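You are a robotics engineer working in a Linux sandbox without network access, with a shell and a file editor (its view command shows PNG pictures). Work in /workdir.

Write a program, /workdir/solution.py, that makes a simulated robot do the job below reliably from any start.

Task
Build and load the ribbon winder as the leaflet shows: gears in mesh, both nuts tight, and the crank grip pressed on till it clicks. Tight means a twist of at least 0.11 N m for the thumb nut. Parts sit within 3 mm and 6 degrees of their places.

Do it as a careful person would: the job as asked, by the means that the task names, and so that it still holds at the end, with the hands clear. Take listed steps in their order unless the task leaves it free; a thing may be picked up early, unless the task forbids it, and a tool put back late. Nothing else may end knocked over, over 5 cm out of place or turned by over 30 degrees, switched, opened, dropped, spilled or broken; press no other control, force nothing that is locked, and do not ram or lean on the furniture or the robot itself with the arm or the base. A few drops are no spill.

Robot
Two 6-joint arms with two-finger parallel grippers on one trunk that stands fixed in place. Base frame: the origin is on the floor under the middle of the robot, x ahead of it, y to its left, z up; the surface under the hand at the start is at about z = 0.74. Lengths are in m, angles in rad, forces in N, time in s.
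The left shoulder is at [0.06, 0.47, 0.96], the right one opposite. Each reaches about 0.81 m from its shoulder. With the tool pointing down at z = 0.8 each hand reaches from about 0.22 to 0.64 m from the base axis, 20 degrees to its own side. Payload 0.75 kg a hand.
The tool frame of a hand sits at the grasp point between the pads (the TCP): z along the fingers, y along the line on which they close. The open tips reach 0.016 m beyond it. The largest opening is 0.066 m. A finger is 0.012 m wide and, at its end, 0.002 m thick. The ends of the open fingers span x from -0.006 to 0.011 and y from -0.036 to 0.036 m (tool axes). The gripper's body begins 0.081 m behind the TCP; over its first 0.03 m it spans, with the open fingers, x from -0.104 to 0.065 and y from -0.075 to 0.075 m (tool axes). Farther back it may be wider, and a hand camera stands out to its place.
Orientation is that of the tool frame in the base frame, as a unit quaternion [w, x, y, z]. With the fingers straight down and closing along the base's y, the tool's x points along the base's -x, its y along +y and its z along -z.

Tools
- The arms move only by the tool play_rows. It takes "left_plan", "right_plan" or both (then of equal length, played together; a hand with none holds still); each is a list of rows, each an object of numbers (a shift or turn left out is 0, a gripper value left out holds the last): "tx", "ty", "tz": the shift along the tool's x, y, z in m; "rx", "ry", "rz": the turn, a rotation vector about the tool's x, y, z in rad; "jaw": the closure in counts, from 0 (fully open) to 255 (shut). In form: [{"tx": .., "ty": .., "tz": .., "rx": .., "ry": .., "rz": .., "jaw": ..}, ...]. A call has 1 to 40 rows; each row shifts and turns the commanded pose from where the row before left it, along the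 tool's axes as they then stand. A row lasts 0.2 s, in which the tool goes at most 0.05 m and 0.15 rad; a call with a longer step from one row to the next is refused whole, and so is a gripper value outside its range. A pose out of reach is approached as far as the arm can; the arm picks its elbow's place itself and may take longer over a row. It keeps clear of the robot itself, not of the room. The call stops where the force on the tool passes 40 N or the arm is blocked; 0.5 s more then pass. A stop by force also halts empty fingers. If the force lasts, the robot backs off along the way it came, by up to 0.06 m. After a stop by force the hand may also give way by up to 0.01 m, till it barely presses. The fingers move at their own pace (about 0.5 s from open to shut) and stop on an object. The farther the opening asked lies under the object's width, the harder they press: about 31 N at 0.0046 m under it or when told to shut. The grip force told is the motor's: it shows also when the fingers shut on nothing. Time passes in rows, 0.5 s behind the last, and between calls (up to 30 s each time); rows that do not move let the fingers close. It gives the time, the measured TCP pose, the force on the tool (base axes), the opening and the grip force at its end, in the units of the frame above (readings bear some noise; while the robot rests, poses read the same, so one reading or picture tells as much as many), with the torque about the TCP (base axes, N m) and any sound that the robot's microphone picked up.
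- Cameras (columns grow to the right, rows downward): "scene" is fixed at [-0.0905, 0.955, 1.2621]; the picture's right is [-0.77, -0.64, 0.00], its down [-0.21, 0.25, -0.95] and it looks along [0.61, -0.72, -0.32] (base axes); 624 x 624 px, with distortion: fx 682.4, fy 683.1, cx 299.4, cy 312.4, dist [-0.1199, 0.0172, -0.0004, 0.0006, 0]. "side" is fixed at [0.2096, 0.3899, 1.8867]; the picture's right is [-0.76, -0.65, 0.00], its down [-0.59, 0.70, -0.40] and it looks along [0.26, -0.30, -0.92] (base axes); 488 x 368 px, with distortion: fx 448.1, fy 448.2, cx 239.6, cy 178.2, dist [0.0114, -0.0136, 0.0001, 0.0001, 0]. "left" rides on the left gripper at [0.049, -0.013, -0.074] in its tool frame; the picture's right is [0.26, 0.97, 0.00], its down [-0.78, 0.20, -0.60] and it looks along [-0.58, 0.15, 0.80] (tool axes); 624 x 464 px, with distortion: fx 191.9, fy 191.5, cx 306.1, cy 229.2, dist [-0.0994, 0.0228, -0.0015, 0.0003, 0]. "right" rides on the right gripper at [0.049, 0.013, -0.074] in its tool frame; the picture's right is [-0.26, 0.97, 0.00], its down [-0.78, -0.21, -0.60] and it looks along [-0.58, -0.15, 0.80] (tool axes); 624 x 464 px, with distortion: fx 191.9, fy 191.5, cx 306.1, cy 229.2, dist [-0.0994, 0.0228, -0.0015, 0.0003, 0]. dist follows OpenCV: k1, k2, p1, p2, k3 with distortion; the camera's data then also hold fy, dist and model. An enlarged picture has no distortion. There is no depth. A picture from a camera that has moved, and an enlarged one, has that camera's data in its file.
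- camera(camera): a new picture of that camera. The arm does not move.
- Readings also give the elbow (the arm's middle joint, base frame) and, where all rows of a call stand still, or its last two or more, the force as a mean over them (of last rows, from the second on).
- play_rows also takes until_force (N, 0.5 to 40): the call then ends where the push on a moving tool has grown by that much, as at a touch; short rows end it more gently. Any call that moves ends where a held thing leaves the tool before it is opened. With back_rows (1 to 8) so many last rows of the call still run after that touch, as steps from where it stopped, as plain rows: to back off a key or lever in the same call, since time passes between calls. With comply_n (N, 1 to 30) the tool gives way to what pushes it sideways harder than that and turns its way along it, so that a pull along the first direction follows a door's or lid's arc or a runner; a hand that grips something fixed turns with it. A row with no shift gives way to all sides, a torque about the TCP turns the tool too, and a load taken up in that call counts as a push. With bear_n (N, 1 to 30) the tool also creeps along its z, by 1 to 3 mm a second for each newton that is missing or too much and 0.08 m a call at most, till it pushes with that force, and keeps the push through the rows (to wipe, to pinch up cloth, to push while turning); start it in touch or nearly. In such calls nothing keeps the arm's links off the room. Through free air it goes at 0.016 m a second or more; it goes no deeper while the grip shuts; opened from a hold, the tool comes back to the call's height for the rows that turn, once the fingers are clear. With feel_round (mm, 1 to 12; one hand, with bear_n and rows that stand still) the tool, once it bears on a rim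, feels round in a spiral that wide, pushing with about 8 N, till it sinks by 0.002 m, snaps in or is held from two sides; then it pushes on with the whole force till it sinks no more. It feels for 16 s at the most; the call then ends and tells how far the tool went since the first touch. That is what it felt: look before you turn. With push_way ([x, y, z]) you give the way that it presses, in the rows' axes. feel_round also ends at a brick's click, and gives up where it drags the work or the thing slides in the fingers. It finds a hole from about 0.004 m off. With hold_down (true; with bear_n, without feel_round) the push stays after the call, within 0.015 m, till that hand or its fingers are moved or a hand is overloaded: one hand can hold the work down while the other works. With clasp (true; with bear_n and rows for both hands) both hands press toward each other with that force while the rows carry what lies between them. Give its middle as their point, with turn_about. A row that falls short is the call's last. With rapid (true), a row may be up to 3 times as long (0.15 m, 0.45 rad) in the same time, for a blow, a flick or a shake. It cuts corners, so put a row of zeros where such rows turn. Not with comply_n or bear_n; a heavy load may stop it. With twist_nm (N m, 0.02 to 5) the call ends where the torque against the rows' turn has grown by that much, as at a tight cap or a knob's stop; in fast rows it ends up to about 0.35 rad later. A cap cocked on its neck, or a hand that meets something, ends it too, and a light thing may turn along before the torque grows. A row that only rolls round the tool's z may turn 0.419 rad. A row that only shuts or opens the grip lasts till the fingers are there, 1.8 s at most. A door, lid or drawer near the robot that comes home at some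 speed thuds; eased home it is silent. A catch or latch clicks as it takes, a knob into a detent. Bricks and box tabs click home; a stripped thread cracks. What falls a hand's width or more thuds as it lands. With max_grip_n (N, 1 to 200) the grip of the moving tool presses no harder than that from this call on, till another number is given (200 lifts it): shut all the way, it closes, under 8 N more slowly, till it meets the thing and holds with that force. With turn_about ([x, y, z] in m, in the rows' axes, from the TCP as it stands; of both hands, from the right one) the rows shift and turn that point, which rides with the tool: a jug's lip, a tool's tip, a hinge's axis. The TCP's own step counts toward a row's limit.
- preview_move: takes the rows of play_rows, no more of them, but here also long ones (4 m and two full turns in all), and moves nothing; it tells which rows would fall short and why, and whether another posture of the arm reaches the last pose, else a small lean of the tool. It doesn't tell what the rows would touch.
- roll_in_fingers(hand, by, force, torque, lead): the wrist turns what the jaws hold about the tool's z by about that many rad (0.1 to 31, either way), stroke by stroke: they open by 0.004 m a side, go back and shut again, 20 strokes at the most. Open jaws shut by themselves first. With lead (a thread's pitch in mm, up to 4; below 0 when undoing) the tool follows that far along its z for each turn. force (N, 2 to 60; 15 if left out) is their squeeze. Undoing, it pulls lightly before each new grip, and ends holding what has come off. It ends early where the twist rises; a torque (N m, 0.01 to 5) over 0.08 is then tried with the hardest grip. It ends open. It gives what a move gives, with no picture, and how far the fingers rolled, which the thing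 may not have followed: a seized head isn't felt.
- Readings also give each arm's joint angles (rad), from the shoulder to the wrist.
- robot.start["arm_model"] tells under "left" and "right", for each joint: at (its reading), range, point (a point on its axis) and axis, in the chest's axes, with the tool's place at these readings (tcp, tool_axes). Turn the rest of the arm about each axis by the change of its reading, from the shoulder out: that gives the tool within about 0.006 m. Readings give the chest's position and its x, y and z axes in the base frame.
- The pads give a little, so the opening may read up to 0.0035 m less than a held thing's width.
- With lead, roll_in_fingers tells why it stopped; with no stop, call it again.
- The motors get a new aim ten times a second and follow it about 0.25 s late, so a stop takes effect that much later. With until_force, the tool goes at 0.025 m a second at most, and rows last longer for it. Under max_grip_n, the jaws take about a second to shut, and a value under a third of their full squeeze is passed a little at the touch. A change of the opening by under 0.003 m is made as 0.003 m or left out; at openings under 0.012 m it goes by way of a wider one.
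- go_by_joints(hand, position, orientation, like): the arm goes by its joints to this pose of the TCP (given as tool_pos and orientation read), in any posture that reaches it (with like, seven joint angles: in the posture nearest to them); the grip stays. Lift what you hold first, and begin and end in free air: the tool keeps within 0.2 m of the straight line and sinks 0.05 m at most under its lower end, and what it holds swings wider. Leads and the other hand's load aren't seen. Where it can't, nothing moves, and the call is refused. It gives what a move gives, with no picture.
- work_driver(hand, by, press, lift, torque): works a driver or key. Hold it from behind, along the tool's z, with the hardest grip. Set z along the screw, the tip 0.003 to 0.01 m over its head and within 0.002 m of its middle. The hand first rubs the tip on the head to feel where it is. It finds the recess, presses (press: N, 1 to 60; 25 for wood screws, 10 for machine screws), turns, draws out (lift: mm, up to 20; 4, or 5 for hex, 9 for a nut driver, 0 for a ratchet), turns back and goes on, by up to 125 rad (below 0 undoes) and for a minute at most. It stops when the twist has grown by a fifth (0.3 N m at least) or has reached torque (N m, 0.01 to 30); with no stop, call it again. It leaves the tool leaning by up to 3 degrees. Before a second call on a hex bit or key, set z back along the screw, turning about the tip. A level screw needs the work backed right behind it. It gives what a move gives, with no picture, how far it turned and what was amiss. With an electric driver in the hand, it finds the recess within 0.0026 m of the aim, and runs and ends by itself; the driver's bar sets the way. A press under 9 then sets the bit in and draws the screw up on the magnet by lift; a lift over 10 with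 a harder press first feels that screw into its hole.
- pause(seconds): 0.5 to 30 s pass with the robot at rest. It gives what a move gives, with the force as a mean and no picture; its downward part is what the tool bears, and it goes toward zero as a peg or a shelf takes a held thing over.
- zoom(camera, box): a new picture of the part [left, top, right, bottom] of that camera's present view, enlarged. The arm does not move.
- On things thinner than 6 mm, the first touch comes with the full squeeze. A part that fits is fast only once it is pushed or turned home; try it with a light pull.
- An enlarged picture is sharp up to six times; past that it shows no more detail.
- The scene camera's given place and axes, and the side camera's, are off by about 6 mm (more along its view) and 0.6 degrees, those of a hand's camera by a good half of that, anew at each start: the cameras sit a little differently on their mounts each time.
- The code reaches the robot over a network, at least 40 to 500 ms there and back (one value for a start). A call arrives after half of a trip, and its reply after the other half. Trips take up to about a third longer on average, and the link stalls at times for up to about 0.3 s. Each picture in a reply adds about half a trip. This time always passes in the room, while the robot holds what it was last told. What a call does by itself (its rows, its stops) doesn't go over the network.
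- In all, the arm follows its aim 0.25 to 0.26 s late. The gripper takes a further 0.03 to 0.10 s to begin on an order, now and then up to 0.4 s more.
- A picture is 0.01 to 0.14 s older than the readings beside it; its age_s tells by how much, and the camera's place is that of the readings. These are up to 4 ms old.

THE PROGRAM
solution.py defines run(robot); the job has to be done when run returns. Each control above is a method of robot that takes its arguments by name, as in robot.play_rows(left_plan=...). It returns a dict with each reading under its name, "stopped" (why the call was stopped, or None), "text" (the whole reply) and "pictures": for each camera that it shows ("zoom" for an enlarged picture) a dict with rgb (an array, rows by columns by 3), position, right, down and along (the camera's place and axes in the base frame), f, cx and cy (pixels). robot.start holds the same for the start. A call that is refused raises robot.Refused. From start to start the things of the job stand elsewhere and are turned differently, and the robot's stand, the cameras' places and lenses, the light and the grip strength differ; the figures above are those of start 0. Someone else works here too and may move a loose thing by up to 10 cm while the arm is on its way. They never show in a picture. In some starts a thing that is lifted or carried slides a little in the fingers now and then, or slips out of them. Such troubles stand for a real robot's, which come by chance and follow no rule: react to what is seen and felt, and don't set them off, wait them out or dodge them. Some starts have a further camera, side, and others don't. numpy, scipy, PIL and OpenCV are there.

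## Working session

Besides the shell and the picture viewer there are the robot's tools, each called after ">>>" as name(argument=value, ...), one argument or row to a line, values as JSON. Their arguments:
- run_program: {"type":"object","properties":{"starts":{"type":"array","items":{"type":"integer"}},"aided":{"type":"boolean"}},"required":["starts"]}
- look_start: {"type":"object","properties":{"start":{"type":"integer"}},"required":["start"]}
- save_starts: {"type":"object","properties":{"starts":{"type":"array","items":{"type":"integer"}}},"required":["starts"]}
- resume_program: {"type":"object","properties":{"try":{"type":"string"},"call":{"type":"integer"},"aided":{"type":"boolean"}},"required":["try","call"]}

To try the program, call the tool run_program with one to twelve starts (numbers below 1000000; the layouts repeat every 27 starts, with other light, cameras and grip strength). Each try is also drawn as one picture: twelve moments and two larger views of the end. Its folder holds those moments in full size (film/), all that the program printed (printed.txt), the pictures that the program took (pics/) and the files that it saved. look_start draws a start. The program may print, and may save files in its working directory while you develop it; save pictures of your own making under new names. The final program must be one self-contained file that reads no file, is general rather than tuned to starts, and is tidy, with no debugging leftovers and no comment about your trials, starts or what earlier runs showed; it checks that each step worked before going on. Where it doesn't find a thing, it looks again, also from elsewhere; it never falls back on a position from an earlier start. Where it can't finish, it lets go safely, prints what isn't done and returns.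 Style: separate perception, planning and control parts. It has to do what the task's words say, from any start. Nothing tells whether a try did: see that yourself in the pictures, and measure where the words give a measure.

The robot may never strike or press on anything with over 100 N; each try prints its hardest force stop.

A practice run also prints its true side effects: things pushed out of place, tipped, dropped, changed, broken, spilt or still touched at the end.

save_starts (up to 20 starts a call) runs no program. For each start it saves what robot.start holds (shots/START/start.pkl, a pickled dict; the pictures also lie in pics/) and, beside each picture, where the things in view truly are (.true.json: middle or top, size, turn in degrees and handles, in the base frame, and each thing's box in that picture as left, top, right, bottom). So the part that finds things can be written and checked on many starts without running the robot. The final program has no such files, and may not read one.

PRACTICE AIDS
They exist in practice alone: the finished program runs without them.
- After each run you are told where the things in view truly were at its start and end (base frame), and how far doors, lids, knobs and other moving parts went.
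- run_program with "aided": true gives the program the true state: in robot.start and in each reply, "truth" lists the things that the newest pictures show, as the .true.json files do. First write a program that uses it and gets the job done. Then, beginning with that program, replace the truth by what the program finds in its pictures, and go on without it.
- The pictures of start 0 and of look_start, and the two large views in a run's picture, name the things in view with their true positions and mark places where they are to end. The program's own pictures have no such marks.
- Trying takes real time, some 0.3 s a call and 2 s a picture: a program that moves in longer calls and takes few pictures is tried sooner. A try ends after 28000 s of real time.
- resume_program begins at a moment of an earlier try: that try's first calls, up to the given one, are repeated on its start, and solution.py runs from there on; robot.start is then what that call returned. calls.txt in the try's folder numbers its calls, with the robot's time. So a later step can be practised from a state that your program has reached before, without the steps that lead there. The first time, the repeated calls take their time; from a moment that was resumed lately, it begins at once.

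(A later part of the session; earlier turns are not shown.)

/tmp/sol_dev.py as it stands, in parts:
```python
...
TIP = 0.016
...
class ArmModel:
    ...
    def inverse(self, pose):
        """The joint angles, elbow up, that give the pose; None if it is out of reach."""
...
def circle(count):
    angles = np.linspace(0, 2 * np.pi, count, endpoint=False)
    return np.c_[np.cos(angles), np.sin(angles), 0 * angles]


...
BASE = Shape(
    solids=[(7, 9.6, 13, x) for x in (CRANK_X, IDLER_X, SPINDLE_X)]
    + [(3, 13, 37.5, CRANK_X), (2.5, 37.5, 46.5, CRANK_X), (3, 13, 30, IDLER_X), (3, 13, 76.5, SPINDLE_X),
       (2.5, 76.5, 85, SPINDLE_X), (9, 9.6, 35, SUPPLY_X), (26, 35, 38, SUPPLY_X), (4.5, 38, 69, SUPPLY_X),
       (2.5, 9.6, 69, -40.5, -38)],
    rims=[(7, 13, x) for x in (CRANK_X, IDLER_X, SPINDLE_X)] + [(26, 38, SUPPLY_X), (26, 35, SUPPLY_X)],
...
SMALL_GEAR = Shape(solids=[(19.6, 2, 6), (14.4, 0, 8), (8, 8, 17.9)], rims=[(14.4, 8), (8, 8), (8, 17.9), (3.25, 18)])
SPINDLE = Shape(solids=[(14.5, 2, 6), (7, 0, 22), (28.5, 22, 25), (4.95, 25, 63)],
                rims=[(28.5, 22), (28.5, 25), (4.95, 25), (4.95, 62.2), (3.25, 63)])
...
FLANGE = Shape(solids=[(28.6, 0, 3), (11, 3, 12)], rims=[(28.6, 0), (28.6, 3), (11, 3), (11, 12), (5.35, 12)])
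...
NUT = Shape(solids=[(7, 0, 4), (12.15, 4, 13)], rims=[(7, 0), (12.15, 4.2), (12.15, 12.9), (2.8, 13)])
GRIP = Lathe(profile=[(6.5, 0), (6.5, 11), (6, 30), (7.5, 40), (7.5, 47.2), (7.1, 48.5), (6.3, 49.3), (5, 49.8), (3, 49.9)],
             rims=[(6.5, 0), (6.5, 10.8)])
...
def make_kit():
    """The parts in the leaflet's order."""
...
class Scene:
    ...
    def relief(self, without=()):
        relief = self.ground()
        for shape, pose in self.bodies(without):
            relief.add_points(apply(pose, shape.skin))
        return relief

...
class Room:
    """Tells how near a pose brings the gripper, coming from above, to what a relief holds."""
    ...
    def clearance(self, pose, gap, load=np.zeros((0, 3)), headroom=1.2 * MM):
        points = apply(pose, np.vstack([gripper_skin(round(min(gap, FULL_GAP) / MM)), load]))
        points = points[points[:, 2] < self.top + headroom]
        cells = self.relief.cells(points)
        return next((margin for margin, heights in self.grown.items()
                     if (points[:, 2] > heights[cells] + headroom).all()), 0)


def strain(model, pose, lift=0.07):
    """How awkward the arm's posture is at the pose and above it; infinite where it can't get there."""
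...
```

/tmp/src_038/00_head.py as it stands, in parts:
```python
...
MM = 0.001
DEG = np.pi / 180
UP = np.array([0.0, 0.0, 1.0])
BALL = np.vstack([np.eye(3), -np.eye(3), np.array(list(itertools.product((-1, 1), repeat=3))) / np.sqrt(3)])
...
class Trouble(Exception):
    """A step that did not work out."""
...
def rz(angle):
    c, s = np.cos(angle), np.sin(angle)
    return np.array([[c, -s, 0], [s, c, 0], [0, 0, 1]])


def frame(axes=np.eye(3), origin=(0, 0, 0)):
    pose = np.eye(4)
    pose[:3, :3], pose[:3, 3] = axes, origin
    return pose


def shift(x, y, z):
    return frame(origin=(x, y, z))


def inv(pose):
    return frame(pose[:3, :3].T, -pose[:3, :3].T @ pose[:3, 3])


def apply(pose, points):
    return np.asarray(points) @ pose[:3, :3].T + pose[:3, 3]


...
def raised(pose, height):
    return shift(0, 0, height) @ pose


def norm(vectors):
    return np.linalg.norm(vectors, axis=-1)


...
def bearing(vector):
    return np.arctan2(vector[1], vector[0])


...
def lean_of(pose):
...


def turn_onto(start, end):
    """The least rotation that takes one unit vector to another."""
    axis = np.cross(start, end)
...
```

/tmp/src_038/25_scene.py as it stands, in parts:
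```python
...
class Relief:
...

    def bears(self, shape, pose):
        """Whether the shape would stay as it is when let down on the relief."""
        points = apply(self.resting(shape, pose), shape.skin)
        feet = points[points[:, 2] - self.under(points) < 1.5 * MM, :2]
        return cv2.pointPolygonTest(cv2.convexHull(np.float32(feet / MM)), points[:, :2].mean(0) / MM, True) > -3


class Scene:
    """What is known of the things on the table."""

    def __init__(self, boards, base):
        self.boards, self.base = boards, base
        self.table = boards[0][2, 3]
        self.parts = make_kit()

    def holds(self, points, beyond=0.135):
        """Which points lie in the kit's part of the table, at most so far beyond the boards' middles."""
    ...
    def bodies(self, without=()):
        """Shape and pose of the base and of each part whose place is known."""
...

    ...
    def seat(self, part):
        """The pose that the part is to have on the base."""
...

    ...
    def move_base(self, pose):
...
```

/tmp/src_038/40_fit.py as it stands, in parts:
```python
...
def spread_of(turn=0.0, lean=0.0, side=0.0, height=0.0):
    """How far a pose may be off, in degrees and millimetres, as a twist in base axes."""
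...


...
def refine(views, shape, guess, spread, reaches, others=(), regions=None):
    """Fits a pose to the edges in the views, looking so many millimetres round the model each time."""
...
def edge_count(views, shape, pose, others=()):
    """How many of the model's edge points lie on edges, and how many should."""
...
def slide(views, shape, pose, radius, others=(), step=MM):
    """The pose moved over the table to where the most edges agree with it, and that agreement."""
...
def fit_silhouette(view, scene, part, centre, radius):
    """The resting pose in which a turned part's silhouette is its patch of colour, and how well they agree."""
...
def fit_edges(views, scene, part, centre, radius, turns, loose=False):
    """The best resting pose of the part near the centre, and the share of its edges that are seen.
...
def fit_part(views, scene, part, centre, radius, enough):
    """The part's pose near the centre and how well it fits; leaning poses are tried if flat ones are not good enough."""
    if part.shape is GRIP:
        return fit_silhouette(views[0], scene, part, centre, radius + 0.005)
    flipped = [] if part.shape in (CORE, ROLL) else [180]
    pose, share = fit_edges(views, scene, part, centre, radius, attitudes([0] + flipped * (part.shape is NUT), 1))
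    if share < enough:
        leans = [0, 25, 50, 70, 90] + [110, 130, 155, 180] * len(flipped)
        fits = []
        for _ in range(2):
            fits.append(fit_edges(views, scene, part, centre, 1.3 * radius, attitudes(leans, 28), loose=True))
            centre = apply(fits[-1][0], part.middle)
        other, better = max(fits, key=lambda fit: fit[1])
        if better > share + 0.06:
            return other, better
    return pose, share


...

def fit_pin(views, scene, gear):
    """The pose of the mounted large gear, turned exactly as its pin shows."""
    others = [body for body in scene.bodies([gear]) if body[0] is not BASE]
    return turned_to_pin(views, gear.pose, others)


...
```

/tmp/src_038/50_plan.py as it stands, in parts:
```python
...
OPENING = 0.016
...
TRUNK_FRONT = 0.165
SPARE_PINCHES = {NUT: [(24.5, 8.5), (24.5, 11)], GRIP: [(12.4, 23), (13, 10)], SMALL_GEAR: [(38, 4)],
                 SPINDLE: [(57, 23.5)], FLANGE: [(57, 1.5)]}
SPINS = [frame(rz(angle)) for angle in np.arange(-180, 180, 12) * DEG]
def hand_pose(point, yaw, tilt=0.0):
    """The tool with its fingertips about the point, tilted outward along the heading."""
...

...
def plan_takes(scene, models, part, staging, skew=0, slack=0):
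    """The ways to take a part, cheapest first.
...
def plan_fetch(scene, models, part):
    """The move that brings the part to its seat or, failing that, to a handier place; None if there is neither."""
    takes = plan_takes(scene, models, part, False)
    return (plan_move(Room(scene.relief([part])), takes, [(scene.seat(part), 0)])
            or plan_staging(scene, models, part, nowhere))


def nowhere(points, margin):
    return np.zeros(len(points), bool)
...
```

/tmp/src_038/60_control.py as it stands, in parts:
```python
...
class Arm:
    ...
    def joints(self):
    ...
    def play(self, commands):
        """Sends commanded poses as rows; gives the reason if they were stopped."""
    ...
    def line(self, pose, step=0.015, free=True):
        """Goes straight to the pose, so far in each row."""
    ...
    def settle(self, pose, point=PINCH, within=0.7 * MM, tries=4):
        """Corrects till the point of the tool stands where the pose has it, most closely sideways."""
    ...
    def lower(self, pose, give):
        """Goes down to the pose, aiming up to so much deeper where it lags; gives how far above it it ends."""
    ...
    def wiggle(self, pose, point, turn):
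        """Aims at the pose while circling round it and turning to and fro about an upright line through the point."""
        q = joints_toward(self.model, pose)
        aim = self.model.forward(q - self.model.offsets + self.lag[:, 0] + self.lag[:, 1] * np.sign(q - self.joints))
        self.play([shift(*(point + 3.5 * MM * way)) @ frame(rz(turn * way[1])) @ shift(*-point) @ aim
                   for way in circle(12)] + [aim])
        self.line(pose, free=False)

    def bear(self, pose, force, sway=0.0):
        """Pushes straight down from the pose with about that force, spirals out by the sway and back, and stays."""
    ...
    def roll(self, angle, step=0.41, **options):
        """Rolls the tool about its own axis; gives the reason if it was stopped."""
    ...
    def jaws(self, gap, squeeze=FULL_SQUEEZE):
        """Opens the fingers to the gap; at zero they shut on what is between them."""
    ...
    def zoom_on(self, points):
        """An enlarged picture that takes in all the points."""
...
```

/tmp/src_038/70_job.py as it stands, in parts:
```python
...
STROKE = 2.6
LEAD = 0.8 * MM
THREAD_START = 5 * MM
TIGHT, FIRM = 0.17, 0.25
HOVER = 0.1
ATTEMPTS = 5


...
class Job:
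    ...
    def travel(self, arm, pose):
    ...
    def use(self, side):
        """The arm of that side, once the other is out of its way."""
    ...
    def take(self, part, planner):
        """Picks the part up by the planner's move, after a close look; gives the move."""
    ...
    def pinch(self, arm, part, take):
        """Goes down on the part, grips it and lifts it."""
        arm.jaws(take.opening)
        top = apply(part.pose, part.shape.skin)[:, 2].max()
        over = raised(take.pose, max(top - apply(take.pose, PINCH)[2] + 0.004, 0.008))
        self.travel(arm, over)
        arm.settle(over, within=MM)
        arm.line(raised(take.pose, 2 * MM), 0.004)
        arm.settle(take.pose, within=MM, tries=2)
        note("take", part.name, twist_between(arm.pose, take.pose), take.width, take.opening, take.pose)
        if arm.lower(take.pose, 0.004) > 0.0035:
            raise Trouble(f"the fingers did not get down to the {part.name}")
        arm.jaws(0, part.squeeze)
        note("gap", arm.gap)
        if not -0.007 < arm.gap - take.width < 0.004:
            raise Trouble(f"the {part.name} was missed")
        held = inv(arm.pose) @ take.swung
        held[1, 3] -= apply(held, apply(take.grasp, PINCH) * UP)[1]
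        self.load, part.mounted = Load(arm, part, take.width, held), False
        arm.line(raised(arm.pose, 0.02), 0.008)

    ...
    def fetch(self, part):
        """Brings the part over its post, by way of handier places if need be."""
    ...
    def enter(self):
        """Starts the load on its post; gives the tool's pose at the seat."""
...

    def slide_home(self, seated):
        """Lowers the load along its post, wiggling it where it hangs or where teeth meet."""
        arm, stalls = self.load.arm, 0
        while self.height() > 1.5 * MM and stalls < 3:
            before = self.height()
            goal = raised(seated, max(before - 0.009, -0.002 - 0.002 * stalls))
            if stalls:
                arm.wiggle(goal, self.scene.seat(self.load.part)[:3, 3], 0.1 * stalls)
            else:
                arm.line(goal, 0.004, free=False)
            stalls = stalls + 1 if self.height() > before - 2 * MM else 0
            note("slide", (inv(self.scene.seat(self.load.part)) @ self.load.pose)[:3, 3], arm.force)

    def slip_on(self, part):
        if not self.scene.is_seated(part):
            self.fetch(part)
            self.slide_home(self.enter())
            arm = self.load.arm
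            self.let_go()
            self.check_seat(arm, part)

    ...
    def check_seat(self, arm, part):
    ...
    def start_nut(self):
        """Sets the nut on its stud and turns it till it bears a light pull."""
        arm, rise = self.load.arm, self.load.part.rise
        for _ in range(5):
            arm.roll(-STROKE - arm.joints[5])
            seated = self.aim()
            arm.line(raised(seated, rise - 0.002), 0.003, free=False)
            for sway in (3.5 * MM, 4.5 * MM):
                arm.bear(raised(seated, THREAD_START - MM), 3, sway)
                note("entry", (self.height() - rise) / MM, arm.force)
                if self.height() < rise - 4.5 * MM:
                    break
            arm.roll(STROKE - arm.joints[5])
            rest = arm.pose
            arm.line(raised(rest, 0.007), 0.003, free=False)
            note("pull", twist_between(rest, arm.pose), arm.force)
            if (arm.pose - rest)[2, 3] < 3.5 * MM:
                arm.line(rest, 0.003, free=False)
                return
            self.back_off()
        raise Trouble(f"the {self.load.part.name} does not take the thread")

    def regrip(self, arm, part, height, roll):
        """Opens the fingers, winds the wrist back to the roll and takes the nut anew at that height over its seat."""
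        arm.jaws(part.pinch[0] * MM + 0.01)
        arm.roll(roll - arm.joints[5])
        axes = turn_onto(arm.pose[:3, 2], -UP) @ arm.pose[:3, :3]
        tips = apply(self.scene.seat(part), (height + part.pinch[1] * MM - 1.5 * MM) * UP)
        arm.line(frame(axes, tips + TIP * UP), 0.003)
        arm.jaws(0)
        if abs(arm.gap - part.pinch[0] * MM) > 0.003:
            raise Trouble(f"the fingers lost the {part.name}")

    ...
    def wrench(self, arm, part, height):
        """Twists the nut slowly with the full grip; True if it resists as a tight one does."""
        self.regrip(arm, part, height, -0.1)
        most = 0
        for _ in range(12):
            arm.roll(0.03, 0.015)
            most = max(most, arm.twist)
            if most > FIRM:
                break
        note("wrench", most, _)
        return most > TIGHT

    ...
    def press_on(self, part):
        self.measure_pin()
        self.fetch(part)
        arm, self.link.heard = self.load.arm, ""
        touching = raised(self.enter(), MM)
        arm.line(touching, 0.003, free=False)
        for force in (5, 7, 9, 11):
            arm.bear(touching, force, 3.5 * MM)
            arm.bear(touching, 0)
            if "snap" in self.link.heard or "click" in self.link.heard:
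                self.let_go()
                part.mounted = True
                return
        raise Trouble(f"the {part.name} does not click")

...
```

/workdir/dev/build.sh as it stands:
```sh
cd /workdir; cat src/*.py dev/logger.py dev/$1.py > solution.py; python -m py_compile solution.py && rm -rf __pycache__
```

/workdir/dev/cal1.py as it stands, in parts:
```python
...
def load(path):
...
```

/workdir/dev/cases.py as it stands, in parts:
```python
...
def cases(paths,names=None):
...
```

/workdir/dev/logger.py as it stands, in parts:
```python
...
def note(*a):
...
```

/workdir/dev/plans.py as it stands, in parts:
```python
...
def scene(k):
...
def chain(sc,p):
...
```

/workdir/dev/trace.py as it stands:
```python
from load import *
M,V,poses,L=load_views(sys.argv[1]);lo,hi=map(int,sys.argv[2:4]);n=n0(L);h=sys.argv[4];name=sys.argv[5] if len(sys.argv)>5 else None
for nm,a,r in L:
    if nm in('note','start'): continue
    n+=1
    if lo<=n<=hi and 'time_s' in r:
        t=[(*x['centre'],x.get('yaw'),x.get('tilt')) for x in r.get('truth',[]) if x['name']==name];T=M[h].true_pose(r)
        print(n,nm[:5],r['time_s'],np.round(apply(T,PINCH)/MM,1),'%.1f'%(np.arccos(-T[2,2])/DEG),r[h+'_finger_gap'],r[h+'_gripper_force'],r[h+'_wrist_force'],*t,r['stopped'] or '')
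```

View /tmp/a.png

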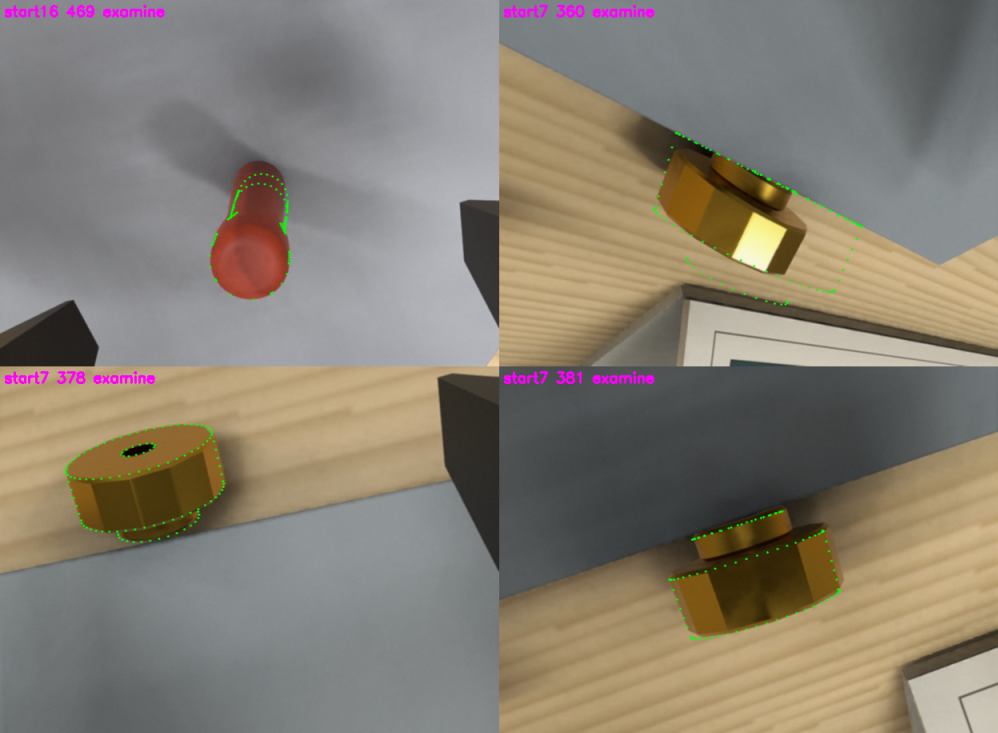

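```bash
cd /workdir && python - <<'E'
def sub(p,pairs):
    s=open(p).read()
    for a,b in pairs:
        if isinstance(a,tuple):
            i=s.index(a[0]);j=s.index(a[1],i);s=s[:i]+b+s[j:]
        else:
            assert s.count(a)==1,(p,a,s.count(a));s=s.replace(a,b)
    open(p,'w').write(s)
sub('src/00_head.py',[('''def norm(vectors):''','''def swivelled(pose, point, angle):
    """The pose turned about an upright line through the point."""
    return shift(*point) @ frame(rz(angle)) @ shift(*-point) @ pose


def norm(vectors):''')])
sub('src/25_scene.py',[(("    def bears(self","\nclass Scene"),"")])
sub('src/40_fit.py',[('''        return fit_silhouette(views[0], scene, part, centre, radius + 0.005)
''','''        pose, share = fit_silhouette(views[0], scene, part, centre, radius + 0.005)
        if lean_of(pose) < 20 * DEG and share > 0:
            return fit_edges(views, scene, part, apply(pose, part.middle), 4 * MM, [np.eye(3)])
        return pose, share
'''),
('''def fit_pin(''','''def fit_nut(view, scene, nut):
    """The pose of a nut on its stud, which may have been pushed aside, and the share of its edges that are seen."""
    others, fits = [body for body in scene.bodies([nut]) if body[0] is not BASE], []
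    for height in (-3 * MM, 0, 3 * MM):
        guess, _ = slide([view], NUT, raised(nut.pose, height), 0.012, others)
        pose = refine([view], NUT, guess, spread_of(0, 0.5, 3, 3), np.geomspace(2, 0.4, 7), others)
        found, shown = edge_count([view], NUT, pose, others)
        fits.append((pose, found / (shown + 10)))
    return max(fits, key=lambda fit: fit[1])


def fit_pin(''')])
sub('src/50_plan.py',[('''SPARE_PINCHES = {NUT: [(24.5, 8.5), (24.5, 11)], GRIP: [(12.4, 23), (13, 10)], SMALL_GEAR: [(38, 4)],
                 SPINDLE: [(57, 23.5)], FLANGE: [(57, 1.5)]}''','''SPARE_PINCHES = {NUT: [(24.5, 8.5), (24.5, 11)], GRIP: [(12.4, 23), (13, 10), (15, 45), (13, 4)],
                 SMALL_GEAR: [(38, 4)], SPINDLE: [(57, 23.5)], FLANGE: [(57, 1.5)]}'''),
('''    """The move that brings the part to its seat or, failing that, to a handier place; None if there is neither."""
    takes = plan_takes(scene, models, part, False)
''','''    """The move that brings the part to its seat or, failing that, to a handier place; None if there is neither.

    The grip is stood up first, so that the hand can press it straight down.
    """
    lying = part.shape is GRIP and lean_of(part.pose) > 20 * DEG
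    takes = [] if lying else plan_takes(scene, models, part, False)
''')])
sub('src/60_control.py',[('''        self.play([shift(*(point + 3.5 * MM * way)) @ frame(rz(turn * way[1])) @ shift(*-point) @ aim
                   for way in circle(12)] + [aim])
''','''        self.play([shift(*3.5 * MM * way) @ swivelled(aim, point, turn * way[1]) for way in circle(12)] + [aim])
''')])
sub('src/70_job.py',[("LEAD = 0.8 * MM\n",""),("HOVER = 0.1\nATTEMPTS = 5","HOVER = 0.1\nTEETH = 8 * MM\nATTEMPTS = 8"),
("arm.lower(take.pose, 0.004) > 0.0035","arm.lower(take.pose, 0.004) > 0.006"),
(("    def slide_home(","    def slip_on("),'''    def slide_home(self, seated):
        """Lowers the load along its post. Where it hangs it is wiggled; where teeth stand on teeth it is turned."""
        arm, part, stalls = self.load.arm, self.load.part, 0
        post, geared = self.scene.seat(part)[:3, 3], part.shape in (SMALL_GEAR, SPINDLE)
        while self.height() > 1.5 * MM and stalls < 3 + geared:
            before = self.height()
            if geared and stalls > 1 and before < TEETH:
                for turn in (0, 0.14):
                    seated = swivelled(seated, post, turn)
                    arm.line(raised(seated, TEETH), 0.004, free=False)
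            goal = raised(seated, max(before - 0.009, -0.002 - 0.002 * min(stalls, 2)))
            if stalls:
                arm.wiggle(goal, post, 0.1 * min(stalls, 2))
            else:
                arm.line(goal, 0.004, free=False)
            stalls = stalls + 1 if self.height() > before - 2 * MM else 0
            note("slide", (inv(self.scene.seat(self.load.part)) @ self.load.pose)[:3, 3], arm.force)

'''),
('''            if (arm.pose - rest)[2, 3] < 3.5 * MM:
                arm.line(rest, 0.003, free=False)
                return
''','''            lift = (arm.pose - rest)[2, 3]
            if lift < 3.5 * MM:
                arm.line(raised(arm.pose, -lift), 0.003, free=False)
                return
'''),
(("    def regrip(","        most = 0"),'''    def regrip(self, arm, part, roll):
        """Opens the fingers, winds the wrist back to the roll, finds the nut and takes it anew."""
        width, height = np.array(part.pinch) * MM
        arm.jaws(width + OPENING)
        arm.roll(roll - arm.joints[5])
        pose, share = fit_nut(arm.zoom_on(part.centre + 0.028 * BALL), self.scene, part)
        note("examine", part.name, round(share, 2), pose, (pose - part.pose)[:3, 3])
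        if share < 0.35:
            part.pose, part.mounted = None, False
            raise Trouble(f"the {part.name} is not seen on its stud")
        self.scene.move_base(shift(*(pose - part.pose)[:2, 3], 0) @ self.scene.base)
        part.pose = frame(part.pose[:3, :3], pose[:3, 3])
        grasp = frame(turn_onto(arm.pose[:3, 2], -UP) @ arm.pose[:3, :3], pose[:3, 3] + (height - 2 * MM + TIP) * UP)
        if (arm.pose - grasp)[2, 3] > 5 * MM:
            arm.settle(raised(grasp, 0.014), TIP * UP, MM)
        arm.settle(grasp, TIP * UP, 0.9 * MM)
        note("offer", apply(arm.pose, TIP * UP) - pose[:3, 3])
        arm.jaws(0)
        if abs(arm.gap - width) > 0.003:
            raise Trouble(f"the fingers lost the {part.name}")

    def screw_on(self, part):
        if part.mounted:
            arm = self.use("right")
            arm.jaws(part.pinch[0] * MM + OPENING)
            self.travel(arm, hand_pose(part.centre + 0.015 * UP, bearing(part.centre - arm.model.shoulder)))
        else:
            self.fetch(part)
            self.start_nut()
            arm, self.load = self.load.arm, None
            part.pose, part.mounted = raised(self.scene.seat(part), THREAD_START), True
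        for _ in range(16):
            self.regrip(arm, part, -STROKE)
            stopped = arm.roll(STROKE - arm.joints[5], twist_nm=0.12)
            note("stroke", arm.joints[5], arm.twist, arm.force, apply(inv(self.scene.seat(part)) @ arm.pose, TIP * UP), arm.gap)
            if stopped and self.wrench(arm, part):
                break
        else:
            raise Trouble(f"the {part.name} does not get tight")
        arm.jaws(part.pinch[0] * MM + OPENING)
        arm.line(raised(arm.pose, 0.03), 0.008)
        self.check_seat(arm, part)

    def wrench(self, arm, part):
        """Twists the nut slowly with the full grip; True if it resists as a tight one does."""
        self.regrip(arm, part, -0.1)
'''),
('''        touching = raised(self.enter(), MM)
        arm.line(touching, 0.003, free=False)
        for force in (5, 7, 9, 11):
            arm.bear(touching, force, 3.5 * MM)
''','''        seated = self.enter()
        arm.line(raised(seated, MM), 0.003, free=False)
        for force, sway in ((4, 0), (7, 3), (9, 3.5), (11, 3.5), (13, 4)):
            touching = raised(seated, (arm.pose - seated)[2, 3])
            arm.bear(touching, force, sway * MM)
''')])
E
sh dev/build.sh full
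cat > dev/t.py <<'E'
from cases import *
import plans
for path,n,v,sc,p,a,t in cases(['runs/038_start16','runs/038_start4'],['grip']):
    if n in(469,499):
        old=sc.parts;sc.parts=make_kit()
        for q,o in zip(sc.parts,old): q.pose,q.mounted=o.pose,o.mounted
        p=sc.parts[7];T,s=fit_part([v],sc,p,apply(a[3],p.middle),.009,.6);print(path,n,apply(T,p.middle)/MM,lean_of(T)/DEG,s,t['centre']);p.pose=T
        print(plans.chain(sc,p))
E
python dev/t.py
```

```text
038_start16 469 [ 471.19 -229.17  780.58] 0.10877905404416434 0.8092214923902005 [0.471, -0.227, 0.779]
r t0 s-0 w14 o30 c0.8>seat 1s
038_start4 499 [654.2   -5.84 744.69] 89.06842495559174 0.8159786226111506 [0.655, -0.008, 0.747]
NONE 12s
```

```bash
cd /workdir && cat > dev/t.py <<'E'
from cases import *
import plans,collections
M=plans.M
for path,n,v,sc,p,a,t in cases(['runs/038_start4'],['grip']):
    if n in(499,):
        old=sc.parts;sc.parts=make_kit()
        for q,o in zip(sc.parts,old): q.pose,q.mounted=o.pose,o.mounted
        p=sc.parts[7];p.pose=fit_part([v],sc,p,apply(a[3],p.middle),.009,.6)[0]
        print(sc.table,sc.boards[0][:3,3],sc.boards[1][:3,3],apply(p.pose,[[0,0,0],[0,0,.05]])/MM)
        room=Room(sc.relief([p]))
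        for m in M:
          for end in (4,45):
            pt=apply(p.pose,end*MM*UP);pt[2]=sc.table+5*MM;out=[]
            for tilt in range(35,57,3):
                T=hand_pose(pt,bearing(pt-m.shoulder),tilt*DEG);q=m.inverse(T)
                out.append('%d:%s/%.1f/%s'%(tilt,None if q is None else np.round(q[[1,2,4]],2),strain(m,T),room.clearance(T,.035)))
            print(m.side,end,norm((pt-m.shoulder)[:2]),*out)
E
python dev/t.py; python - <<'E'
import pickle
s=pickle.load(open('/workdir/shots/0/start.pkl','rb'));print(s['arm_model']['right']['range'])
E
```

```text
0.737660105961658 [ 0.55 -0.23  0.74] [0.55 0.29 0.74] [[655.83  19.05 744.28]
 [652.57 -30.84 745.1 ]]
right 4 0.7681802779924923 35:None/inf/0.012 38:None/inf/0.012 41:None/inf/0.012 44:None/inf/0.012 47:None/inf/0.006 50:None/inf/0 53:[1.44 0.36 0.43]/inf/0 56:[1.38 0.51 0.28]/inf/0
right 45 0.7408903392319532 35:None/inf/0.012 38:None/inf/0.012 41:[1.39 0.34 0.7 ]/inf/0.012 44:[1.3  0.55 0.53]/inf/0.012 47:[1.26 0.66 0.4 ]/inf/0 50:[1.23 0.75 0.29]/inf/0 53:[1.21 0.82 0.19]/inf/0 56:[1.2  0.87 0.09]/inf/0
left 4 0.7495241442681059 35:None/inf/0.012 38:None/inf/0.012 41:None/inf/0.012 44:[1.42 0.29 0.66]/inf/0.012 47:[1.33 0.52 0.47]/inf/0.012 50:[1.29 0.63 0.35]/inf/0 53:[1.26 0.72 0.24]/inf/0 56:[1.25 0.78 0.14]/inf/0
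left 45 0.7729880424266145 35:None/inf/0.012 38:None/inf/0.012 41:None/inf/0.012 44:None/inf/0.012 47:None/inf/0.012 50:None/inf/0 53:None/inf/0 56:[1.44 0.38 0.35]/inf/0
[[-3.05433, 3.05433], [-1.81514, 1.22173], [0.0, 0.0], [0.03491, 3.10669], [-3.05433, 3.05433], [-1.8326, 2.19911], [-3.05433, 3.05433]]
```

```bash
cd /workdir && cat > dev/t.py <<'E'
from plans import *
for k in sorted(S):
    sc=scene(k);p=sc.parts[7]
    for q in sc.parts[5:7]: q.pose,q.mounted=sc.seat(q),True
    if p.pose is not None: print(k,np.round(p.centre/MM),'l%.0f'%(lean_of(p.pose)/DEG),chain(sc,p))
E
python dev/t.py
```

```text
0 [ 386. -276.  745.] l88 r t33 s0 w12 o28 c4.7>l0 ; r t10 s0 w14 o30 c0.9>seat 4s
1 [ 378. -271.  748.] l88 r t6 s6 w14 o30 c3.1>l89 ; r t39 s-0 w14 o30 c3.9>l0 ; r t0 s0 w14 o30 c0.8>seat 7s
2 [ 688. -110.  752.] l110 r t46 s-8 w13 o41 c6.6>l105 ; r t0 s-0 w14 o30 c3.5>l89 ; r t34 s0 w14 o30 c4.4>l0 ; r t10 s0 w14 o30 c0.9>seat 13s
3 [ 460. -200.  745.] l88 r t35 s11 w15 o44 c9.6>l0 ; r t0 s0 w14 o30 c0.8>seat 25s
4 [637. -69. 747.] l87 r t37 s0 w14 o30 c4.7>l0 ; r t0 s0 w14 o30 c0.8>seat 2s
5 [ 409. -172.  750.] l88 r t43 s-0 w15 o36 c10.4>l0 ; r t0 s0 w14 o30 c0.8>seat 20s
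7 [ 389. -239.  748.] l89 r t8 s-1 w50 o66 c3.5>l89 ; r t39 s0 w14 o30 c3.8>l0 ; r t0 s0 w14 o30 c0.8>seat 9s
8 [ 432. -400.  760.] l89 r t39 s-0 w14 o30 c4.4>l0 ; r t0 s0 w14 o30 c0.8>seat 5s
9 [ 593. -382.  745.] l88 r t6 s2 w50 o66 c4.3>l89 ; r t49 s0 w14 o30 c3.8>l0 ; r t0 s0 w14 o30 c0.8>seat 8s
10 [ 698. -390.  751.] l89 r t27 s-5 w12 o28 c5.1>l89 ; r t39 s0 w14 o30 c3.9>l0 ; r t10 s0 w14 o30 c0.9>seat 10s
```

```bash
cd /workdir && python - <<'E'
p='src/50_plan.py';s=open(p).read()
s=s.replace('''GRIP: [(12.4, 23), (13, 10), (15, 45), (13, 4)],
                 SMALL_GEAR: [(38, 4)], SPINDLE''','''GRIP: [(12.4, 23), (13, 10)], SMALL_GEAR: [(38, 4)],
                 SPINDLE''');open(p,'w').write(s)
E
sh dev/build.sh full
```

```text
(no output)
```

>>> run_program(
  starts=[8,9,11,12],
  aided=true,
)

```text
start 8: the program ran to its end; ended at 1007 s after 483 calls; force stops 0; side effects: none; picture: runs/039_start8/film.png
truly, at the start (base frame, m): winder base middle [0.524, -0.081, 0.783], turned -124.0 degrees; large gear middle [0.566, -0.293, 0.766], turned 77.0 degrees; small gear middle [0.588, -0.375, 0.763], turned -168.0 degrees; geared spindle middle [0.62, 0.14, 0.785], turned -90.0 degrees; empty core middle [0.546, 0.17, 0.766], turned 8.0 degrees; top flange middle [0.62, 0.245, 0.76], turned -90.0 degrees; supply roll middle [0.495, 0.245, 0.766], turned -90.0 degrees; thumb nut middle [0.546, -0.457, 0.76], turned -106.0 degrees; thumb nut middle [0.506, -0.41, 0.76], turned -141.0 degrees; crank grip middle [0.435, -0.402, 0.761], turned 158.0 degrees; spool board middle [0.555, 0.19, 0.747], turned -90.0 degrees; gear board middle [0.555, -0.35, 0.747], turned -90.0 degrees
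truly, at the end (base frame, m): winder base middle [0.445, -0.087, 0.783], turned -128.0 degrees; large gear middle [0.4, -0.144, 0.765], turned 100.0 degrees; small gear middle [0.43, -0.106, 0.762], turned -129.0 degrees; geared spindle middle [0.449, -0.082, 0.784], turned -99.0 degrees; empty core middle [0.449, -0.083, 0.79], turned 14.0 degrees; top flange middle [0.449, -0.083, 0.809], turned -144.0 degrees; supply roll middle [0.493, -0.026, 0.79], turned -100.0 degrees; thumb nut middle [0.449, -0.082, 0.823], turned 93.0 degrees; thumb nut middle [0.4, -0.144, 0.784], turned 39.0 degrees; crank grip middle [0.396, -0.123, 0.788], turned 99.0 degrees; gear board middle [0.555, -0.35, 0.747], turned -90.0 degrees; hair clip box middle [0.31, -0.755, 0.756], turned -90.0 degrees; shipping label middle [0.415, -0.8, 0.815], turned -90.0 degrees; satin petal box middle [0.21, -0.755, 0.755], turned -91.0 degrees; label feeder middle [0.441, -0.8, 0.777], turned -90.0 degrees
The winder is built and loaded.

start 9: the program ran to its end; ended at 1211 s after 635 calls; force stops 0; side effects: none; picture: runs/039_start9/film.png
truly, at the start (base frame, m): winder base middle [0.526, 0.037, 0.783], turned -88.0 degrees; large gear middle [0.555, -0.192, 0.766], turned 95.0 degrees; small gear middle [0.6, -0.314, 0.763], turned -90.0 degrees; geared spindle middle [0.569, 0.24, 0.785], turned 166.0 degrees; empty core middle [0.495, 0.24, 0.766], turned -90.0 degrees; top flange middle [0.62, 0.345, 0.76], turned -90.0 degrees; supply roll middle [0.495, 0.345, 0.766], turned -90.0 degrees; thumb nut middle [0.437, -0.093, 0.747], turned 18.0 degrees; thumb nut middle [0.585, -0.268, 0.76], turned -2.0 degrees; crank grip middle [0.594, -0.388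, 0.747], turned -92.0 degrees; spool board middle [0.555, 0.29, 0.747], turned -90.0 degrees; gear board middle [0.535, -0.255, 0.747], turned -90.0 degrees
truly, at the end (base frame, m): winder base middle [0.367, -0.019, 0.783], turned -93.0 degrees; large gear middle [0.362, -0.092, 0.765], turned 88.0 degrees; small gear middle [0.365, -0.043, 0.762], turned -19.0 degrees; geared spindle middle [0.367, -0.012, 0.784], turned 133.0 degrees; empty core middle [0.367, -0.013, 0.79], turned -117.0 degrees; top flange middle [0.367, -0.012, 0.809], turned -126.0 degrees; supply roll middle [0.372, 0.058, 0.79], turned -159.0 degrees; thumb nut middle [0.362, -0.091, 0.784], turned 175.0 degrees; thumb nut middle [0.367, -0.013, 0.823], turned 178.0 degrees; crank grip middle [0.363, -0.07, 0.788], turned 28.0 degrees; hair clip box middle [0.31, -0.655, 0.756], turned -90.0 degrees; shipping label middle [0.415, -0.7, 0.815], turned -90.0 degrees; satin petal box middle [0.21, -0.655, 0.755], turned -91.0 degrees; label feeder middle [0.441, -0.7, 0.777], turned -90.0 degrees; spool board middle [0.555, 0.29, 0.747], turned -90.0 degrees; gear board middle [0.535, -0.255, 0.747], turned -90.0 degrees
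crank grip, attempt 1: the crank grip does not click
The winder is built and loaded.

start 11: the program ran to its end; ended at 1158 s after 562 calls; force stops 0; side effects: none; picture: runs/039_start11/film.png
truly, at the start (base frame, m): winder base middle [0.513, -0.033, 0.783], turned -166.0 degrees; large gear middle [0.61, -0.197, 0.766], turned -91.0 degrees; small gear middle [0.496, -0.278, 0.763], turned -76.0 degrees; geared spindle middle [0.565, 0.225, 0.785], turned 85.0 degrees; empty core middle [0.497, 0.236, 0.766], turned -88.0 degrees; top flange middle [0.618, 0.346, 0.76], turned -88.0 degrees; supply roll middle [0.514, 0.33, 0.766], turned -60.0 degrees; thumb nut middle [0.438, 0.104, 0.747], turned 78.0 degrees; thumb nut middle [0.531, -0.208, 0.76], turned -57.0 degrees; crank grip middle [0.526, -0.383, 0.747], turned 145.0 degrees; gear board middle [0.55, -0.241, 0.747], turned -91.0 degrees
truly, at the end (base frame, m): winder base middle [0.397, -0.052, 0.783], turned -166.0 degrees; large gear middle [0.327, -0.07, 0.765], turned -104.0 degrees; small gear middle [0.374, -0.058, 0.762], turned -65.0 degrees; geared spindle middle [0.403, -0.05, 0.784], turned 48.0 degrees; empty core middle [0.403, -0.05, 0.79], turned -120.0 degrees; top flange middle [0.403, -0.05, 0.809], turned -134.0 degrees; supply roll middle [0.473, -0.033, 0.79], turned -93.0 degrees; thumb nut middle [0.327, -0.07, 0.784], turned -62.0 degrees; thumb nut middle [0.403, -0.05, 0.823], turned 121.0 degrees; crank grip middle [0.322, -0.09, 0.788], turned 129.0 degrees; hair clip box middle [0.31, -0.655, 0.756], turned -90.0 degrees; shipping label middle [0.415, -0.7, 0.815], turned -90.0 degrees; satin petal box middle [0.21, -0.655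, 0.755], turned -91.0 degrees; label feeder middle [0.441, -0.7, 0.777], turned -90.0 degrees; spool board middle [0.555, 0.288, 0.747], turned -88.0 degrees; gear board middle [0.55, -0.241, 0.747], turned -91.0 degrees
crank nut, attempt 1: the crank nut does not sit in its place
The winder is built and loaded.

start 12: the program ran to its end; ended at 198 s after 84 calls; force stops 0; side effects: none; picture: runs/039_start12/film.png
truly, at the start (base frame, m): winder base middle [0.591, -0.077, 0.783], turned 41.0 degrees; large gear middle [0.662, -0.319, 0.766], turned -2.0 degrees; small gear middle [0.554, -0.39, 0.763], turned 103.0 degrees; geared spindle middle [0.633, 0.126, 0.785], turned 134.0 degrees; empty core middle [0.545, 0.14, 0.766], turned -90.0 degrees; top flange middle [0.656, 0.223, 0.76], turned 16.0 degrees; supply roll middle [0.57, 0.238, 0.766], turned 163.0 degrees; thumb nut middle [0.531, -0.246, 0.76], turned 74.0 degrees; thumb nut middle [0.623, -0.399, 0.76], turned -33.0 degrees; crank grip middle [0.501, -0.316, 0.761], turned -126.0 degrees; gear board middle [0.614, -0.346, 0.747], turned -97.0 degrees
truly, at the end (base frame, m): winder base middle [0.37, -0.095, 0.783], turned 37.0 degrees; large gear middle [0.662, -0.319, 0.766], turned -2.0 degrees; small gear middle [0.554, -0.39, 0.763], turned 103.0 degrees; geared spindle middle [0.633, 0.126, 0.785], turned 134.0 degrees; empty core middle [0.545, 0.14, 0.766], turned -90.0 degrees; top flange middle [0.656, 0.223, 0.76], turned 16.0 degrees; supply roll middle [0.57, 0.238, 0.766], turned 163.0 degrees; thumb nut middle [0.531, -0.246, 0.76], turned 74.0 degrees; thumb nut middle [0.623, -0.399, 0.76], turned -33.0 degrees; crank grip middle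 [0.501, -0.316, 0.761], turned -126.0 degrees; satin petal box middle [0.26, -0.755, 0.755], turned -91.0 degrees; hair clip box middle [0.36, -0.755, 0.756], turned -90.0 degrees; gear board middle [0.614, -0.346, 0.747], turned -97.0 degrees; shipping label middle [0.465, -0.8, 0.815], turned -90.0 degrees
large gear, attempt 1: a thing lies out of reach
large gear, attempt 2: a thing lies out of reach
large gear, attempt 3: a thing lies out of reach
large gear, attempt 4: a thing lies out of reach
large gear, attempt 5: a thing lies out of reach
large gear, attempt 6: a thing lies out of reach
large gear, attempt 7: a thing lies out of reach
large gear, attempt 8: a thing lies out of reach
Stopped: the large gear could not be fitted.
Not done: large gear, small gear, geared spindle, empty core, top flange, spindle nut, crank nut, crank grip, supply roll.
```

```bash
cd /workdir && python dev/sum.py runs/039_* | sed 's/\( e\)\+/ e/g'
```

```text
039_start11 | gear@88 e E-1 F-10 88:c0.42 z0.4 | gear@115 e E-6 z-0.6 | spindle@159 e E-4 z0.4 | core@194 e 174:h0.44 E-4 z1.4 | flange@230 e E-7 z-0.9 | nut@326 e P3 E-6 e W0.2501/11 z-1.3 | nut@472 e P3 E-5 e W0.3497/10 437:b0.40 437:c0.26 z-1.0 [437 crank nut does not sit in its place] z-1.2 e W0.27/7 z-1.0 | grip@530 e E-7 P4 P0 P7 P0 | roll@559 e E-11 z0.6 
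039_start12 |  || [69 a thing lies out of reach] [71 a thing lies out of reach] [73 a thing lies out of reach] [75 a thing lies out of reach] [77 a thing lies out of reach] [79 a thing lies out of reach] [81 a thing lies out of reach] [83 a thing lies out of reach]
039_start8 | gear@80 e E-6 z0.5 | gear@114 e E-0 F-11 z-0.5 | spindle@155 e E-6 z0.1 | core@188 e E-7 z0.4 | flange@216 e E-8 z0.0 | nut@309 e P3 E-6 e W0.2499/11 z-0.8 | nut@393 e P3 E-5 e W0.382/10 z-0.1 | grip@451 e E-6 P4 P0 P7 P0 | roll@480 e E-8 z-0.6 
039_start9 | gear@102 e E-7 z0.6 | gear@129 e E-8 z-0.1 | spindle@176 e E-3 F-15 z1.0 | core@209 e E-9 z1.5 | flange@239 e E-8 239:c0.44 z1.6 | nut@329 e P3 E-6 e W0.2998/11 z-1.7 | nut@422 e P3 E-6 e W0.2395/11 z-1.2 | grip@601 e E-0 F-27 P4 P0 P7 P0 P9 P0 P11 P0 P13 P0 [510 crank grip does not click] 512:h0.39 514:h0.38 e 536:e0.00 e E-7 P4 P0 P7 P0 | roll@632 e E-6 z-1.0 
```

```bash
cd /workdir && cut -c1-200 runs/039_start12/notes.txt | head -12; python dev/trace.py runs/039_start12 60 72 right 'winder base' | cut -c1-160; echo; awk '$1>=422 && $1<=601' runs/039_start9/notes.txt | cut -c1-170
```

```text
30 found <786.7 -175.5 741.3 y126 l0.1> <558.5 -388.5 754.3 y-0 l0.0> <635.0 126.7 754.9 y-0 l0.1> <546.7 140.2 754.5 y-0 l0.2> <657.3 224.0 755.0 y0 l0.1> <534.7 -245.1 754.7 y-0 l0.0> <627.8 -397.3 
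30 state survey
34 base 0.72 <593.2 -76.3 740.7 y41 l0.1> (0.1 0.0 0.1|-0.5 -0.1 -0.1)
38 gap 0.0056
50 base 0.69 <495.5 -83.1 741.5 y40 l0.1>
53 base 0.71 <495.8 -83.0 741.1 y40 l0.2> (0.1 -0.1 -0.0|0.2 0.1 -0.5)
56 gap 0.0057
69 base 0.66 <372.5 -94.6 740.9 y37 l0.4>
69 trouble a thing lies out of reach
71 base 0.73 <372.8 -94.4 741.6 y37 l0.1>
71 trouble a thing lies out of reach
73 base 0.72 <372.5 -94.6 741.8 y37 l0.1>
60 play_ 152.4 [439.4 -97.5 770.1] 10.0 0.0057 33.1 [16.1, 3.6, 1.4] (0.442, -0.093, 0.783, 38.0, 0) 
61 play_ 154.2 [422.7 -97.  770. ] 10.0 0.0057 32.9 [16.2, 6.7, 0.3] (0.426, -0.093, 0.783, 38.0, 0) 
62 play_ 155.9 [403.5 -97.2 770. ] 9.9 0.0057 33.0 [15.7, 5.9, 0.3] (0.407, -0.092, 0.783, 37.0, 0) 
63 play_ 157.7 [382.2 -99.  770. ] 10.1 0.0057 32.8 [15.2, 3.8, 2.5] (0.386, -0.093, 0.783, 37.0, 0) 
64 play_ 159.3 [ 366.1 -100.7  770. ] 10.2 0.0057 33.0 [15.5, 7.7, 0.2] (0.37, -0.095, 0.783, 37.0, 0) 
65 play_ 161.1 [ 365.7 -100.7  770. ] 10.1 0.0057 33.1 [4.1, 6.5, -0.3] (0.37, -0.095, 0.783, 37.0, 0) 
66 play_ 162.4 [ 365.7 -100.8  770.1] 10.1 0.0236 0.1 [1.6, 1.8, -1.9] (0.37, -0.095, 0.783, 37.0, 0) 
67 play_ 165.7 [ 365.7 -102.4  839.4] 10.0 0.0236 0.2 [2.2, 2.3, -1.3] (0.37, -0.095, 0.783, 37.0, 0) 
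68 play_ 167.9 [369.  -98.6 874.2] 0.4 0.0236 0.0 [0.1, -0.3, 0.2] (0.37, -0.095, 0.783, 37.0, 0) 
70 play_ 171.2 [372.9 -95.2 869.6] 0.1 0.0236 0.0 [1.9, 2.7, 0.3] (0.37, -0.095, 0.783, 37.0, 0) 
72 play_ 174.7 [373.4 -93.7 873. ] 0.2 0.0236 0.0 [2.2, 3.5, 0.6] (0.37, -0.095, 0.783, 37.0, 0) 

422 base 0.62 <359.3 -17.2 739.1 y-93 l0.6> (-0.2 0.1 -2.0|1.9 -0.2 -0.3)
422 check crank nut 0.64 <356.4 -89.2 776.0 y-93 l1.7> <-0.1 0.4 -1.2 y0 l1.1>
422 done crank nut 760.5 (0.362, -0.091, 0.784, 175.0, 0) (0.367, -0.012, 0.823, 178.0, 0)
422 state crank_nut
425 base 0.63 <358.9 -16.7 738.8 y-93 l0.5> (-0.0 -0.3 0.3|-0.4 0.5 -0.3)
427 base 0.57 <359.7 -17.5 738.8 y-92 l0.5> (-0.1 -0.2 0.2|0.8 -0.7 0.0)
427 check large gear <356.6 -89.7 752.5 y94 l0.5>
430 examine crank grip 0.87 <567.1 -380.4 743.0 y82 l88.5>
439 take crank grip (-0.2 -0.3 -0.1|1.0 -1.2 0.9) 0.0499 0.0659 <591.8 -380.0 756.9 y-94 l174.2>
441 gap 0.0492
444 held crank grip 0.89 <427.9 -197.8 785.7 y58 l89.4>
453 examine crank grip 0.89 <429.3 -186.5 758.1 y-116 l88.5>
459 take crank grip (0.4 0.0 -0.3|0.3 -0.1 -0.6) 0.014 0.03 <470.2 -209.7 767.2 y150 l141.5>
461 gap 0.0132
464 held crank grip 0.79 <451.1 -199.7 774.4 y120 l0.7>
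474 examine crank grip 0.82 <452.3 -200.0 752.4 y-0 l0.1>
480 take crank grip (-0.0 0.1 -0.1|0.6 0.3 -1.2) 0.014 0.03 <455.2 -197.9 802.0 y-144 l179.9>
482 gap 0.0135
485 held crank grip 0.8 <353.4 -72.9 842.2 y28 l1.4>
486 base 0.72 <359.9 -17.2 740.5 y-93 l0.6> (-0.1 0.2 -0.3|0.2 0.3 1.7)
488 held crank grip 0.78 <353.5 -72.3 789.3 y27 l8.0>
488 base 0.63 <359.6 -17.3 738.6 y-93 l0.4> (0.2 -0.0 -0.0|-0.3 -0.1 -1.9)
496 offer [-0.7 0.5 3.6]
498 entry -0.1721 [-0.9 2.8 10.4]
499 felt -26.94 [0.8 1.7 3.1]
501 press 4 (-0.1 0.5 -1.8|-4.7 1.6 -4.6) [-4.6 1.2 15.7] 
502 press 0 (-0.1 0.5 -1.8|-4.6 1.6 -4.5) [-4.0 4.2 4.1] 
503 press 7 (0.2 0.3 -2.3|-3.4 2.7 -2.2) [-2.3 5.6 23.6] 
504 press 0 (0.1 0.4 -2.3|-3.5 2.8 -1.9) [-3.3 5.1 7.3] 
505 press 9 (0.2 0.3 -1.9|-3.1 3.8 -3.0) [0.7 9.9 25.2] 
506 press 0 (0.3 0.4 -2.2|-3.1 3.9 -2.6) [-0.9 6.5 6.8] 
507 press 11 (0.5 -0.0 -1.6|-2.8 4.6 -2.3) [0.2 8.4 25.2] 
508 press 0 (0.2 0.2 -1.4|-3.1 4.4 -1.4) [-2.4 5.9 2.1] 
509 press 13 (0.4 0.3 -1.6|-2.7 4.6 -1.4) [0.9 9.2 26.2] 
510 press 0 (0.6 0.3 -1.7|-2.7 4.8 -1.1) [3.2 11.9 7.9] 
510 trouble the crank grip does not click
512 held crank grip 0.39 <360.2 -47.9 734.4 y20 l28.7>
514 held crank grip 0.38 <446.0 -210.7 745.3 y9 l2.3>
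525 base 0.71 <359.8 -17.5 739.8 y-93 l0.4>
528 base 0.63 <359.4 -16.9 739.2 y-93 l0.5> (-0.2 -0.1 0.0|-0.4 0.7 -0.6)
530 base 0.58 <360.2 -17.0 739.0 y-93 l0.5> (0.3 0.2 -0.1|0.9 -0.2 -0.2)
530 check large gear <357.0 -89.3 752.2 y91 l0.5>
533 examine crank grip 0.85 <432.8 -217.3 758.3 y-43 l89.3>
536 examine crank grip 0 <449.2 -198.4 758.7 y0 l0.0>
553 examine crank grip 0.84 <409.3 -270.0 758.0 y-17 l88.7>
559 take crank grip (-0.2 0.2 0.0|-0.7 -0.2 -1.2) 0.014 0.03 <425.4 -225.9 766.8 y-109 l141.3>
561 gap 0.0132
564 held crank grip 0.77 <449.9 -199.1 771.0 y120 l0.4>
574 examine crank grip 0.8 <452.3 -199.7 752.4 y-0 l0.1>
579 take crank grip (0.3 -0.1 0.2|0.2 0.7 0.6) 0.014 0.03 <455.2 -197.6 802.0 y-144 l179.9>
581 gap 0.0132
584 held crank grip 0.81 <356.3 -69.3 839.9 y27 l0.6>
585 base 0.7 <359.9 -17.4 740.4 y-93 l0.5> (-0.1 -0.0 0.0|-0.4 -0.4 1.4)
587 held crank grip 0.76 <357.4 -66.9 783.5 y27 l0.5>
587 base 0.57 <359.9 -17.4 739.1 y-92 l0.8> (-0.2 0.2 0.3|0.1 0.0 -1.3)
592 offer [-0.1 -0.5 2.6]
594 entry -7.326 [-2.7 -4.1 -1.2]
596 press 4 (-0.3 0.0 0.0|1.0 -0.6 -1.7) [1.0 1.0 2.2] 
597 press 0 (-0.3 0.0 -0.1|1.1 -0.6 -1.7) [1.0 0.6 -0.5] 
598 press 7 (-0.3 -0.1 0.1|-0.2 0.2 -1.9) [0.4 1.8 10.8] snap
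599 press 0 (-0.2 0.0 0.2|-0.2 0.4 -1.6) [4.8 5.7 1.4] snap
601 done crank grip 1150 (0.363, -0.07, 0.788, 28.0, 0)
601 state crank_grip
```

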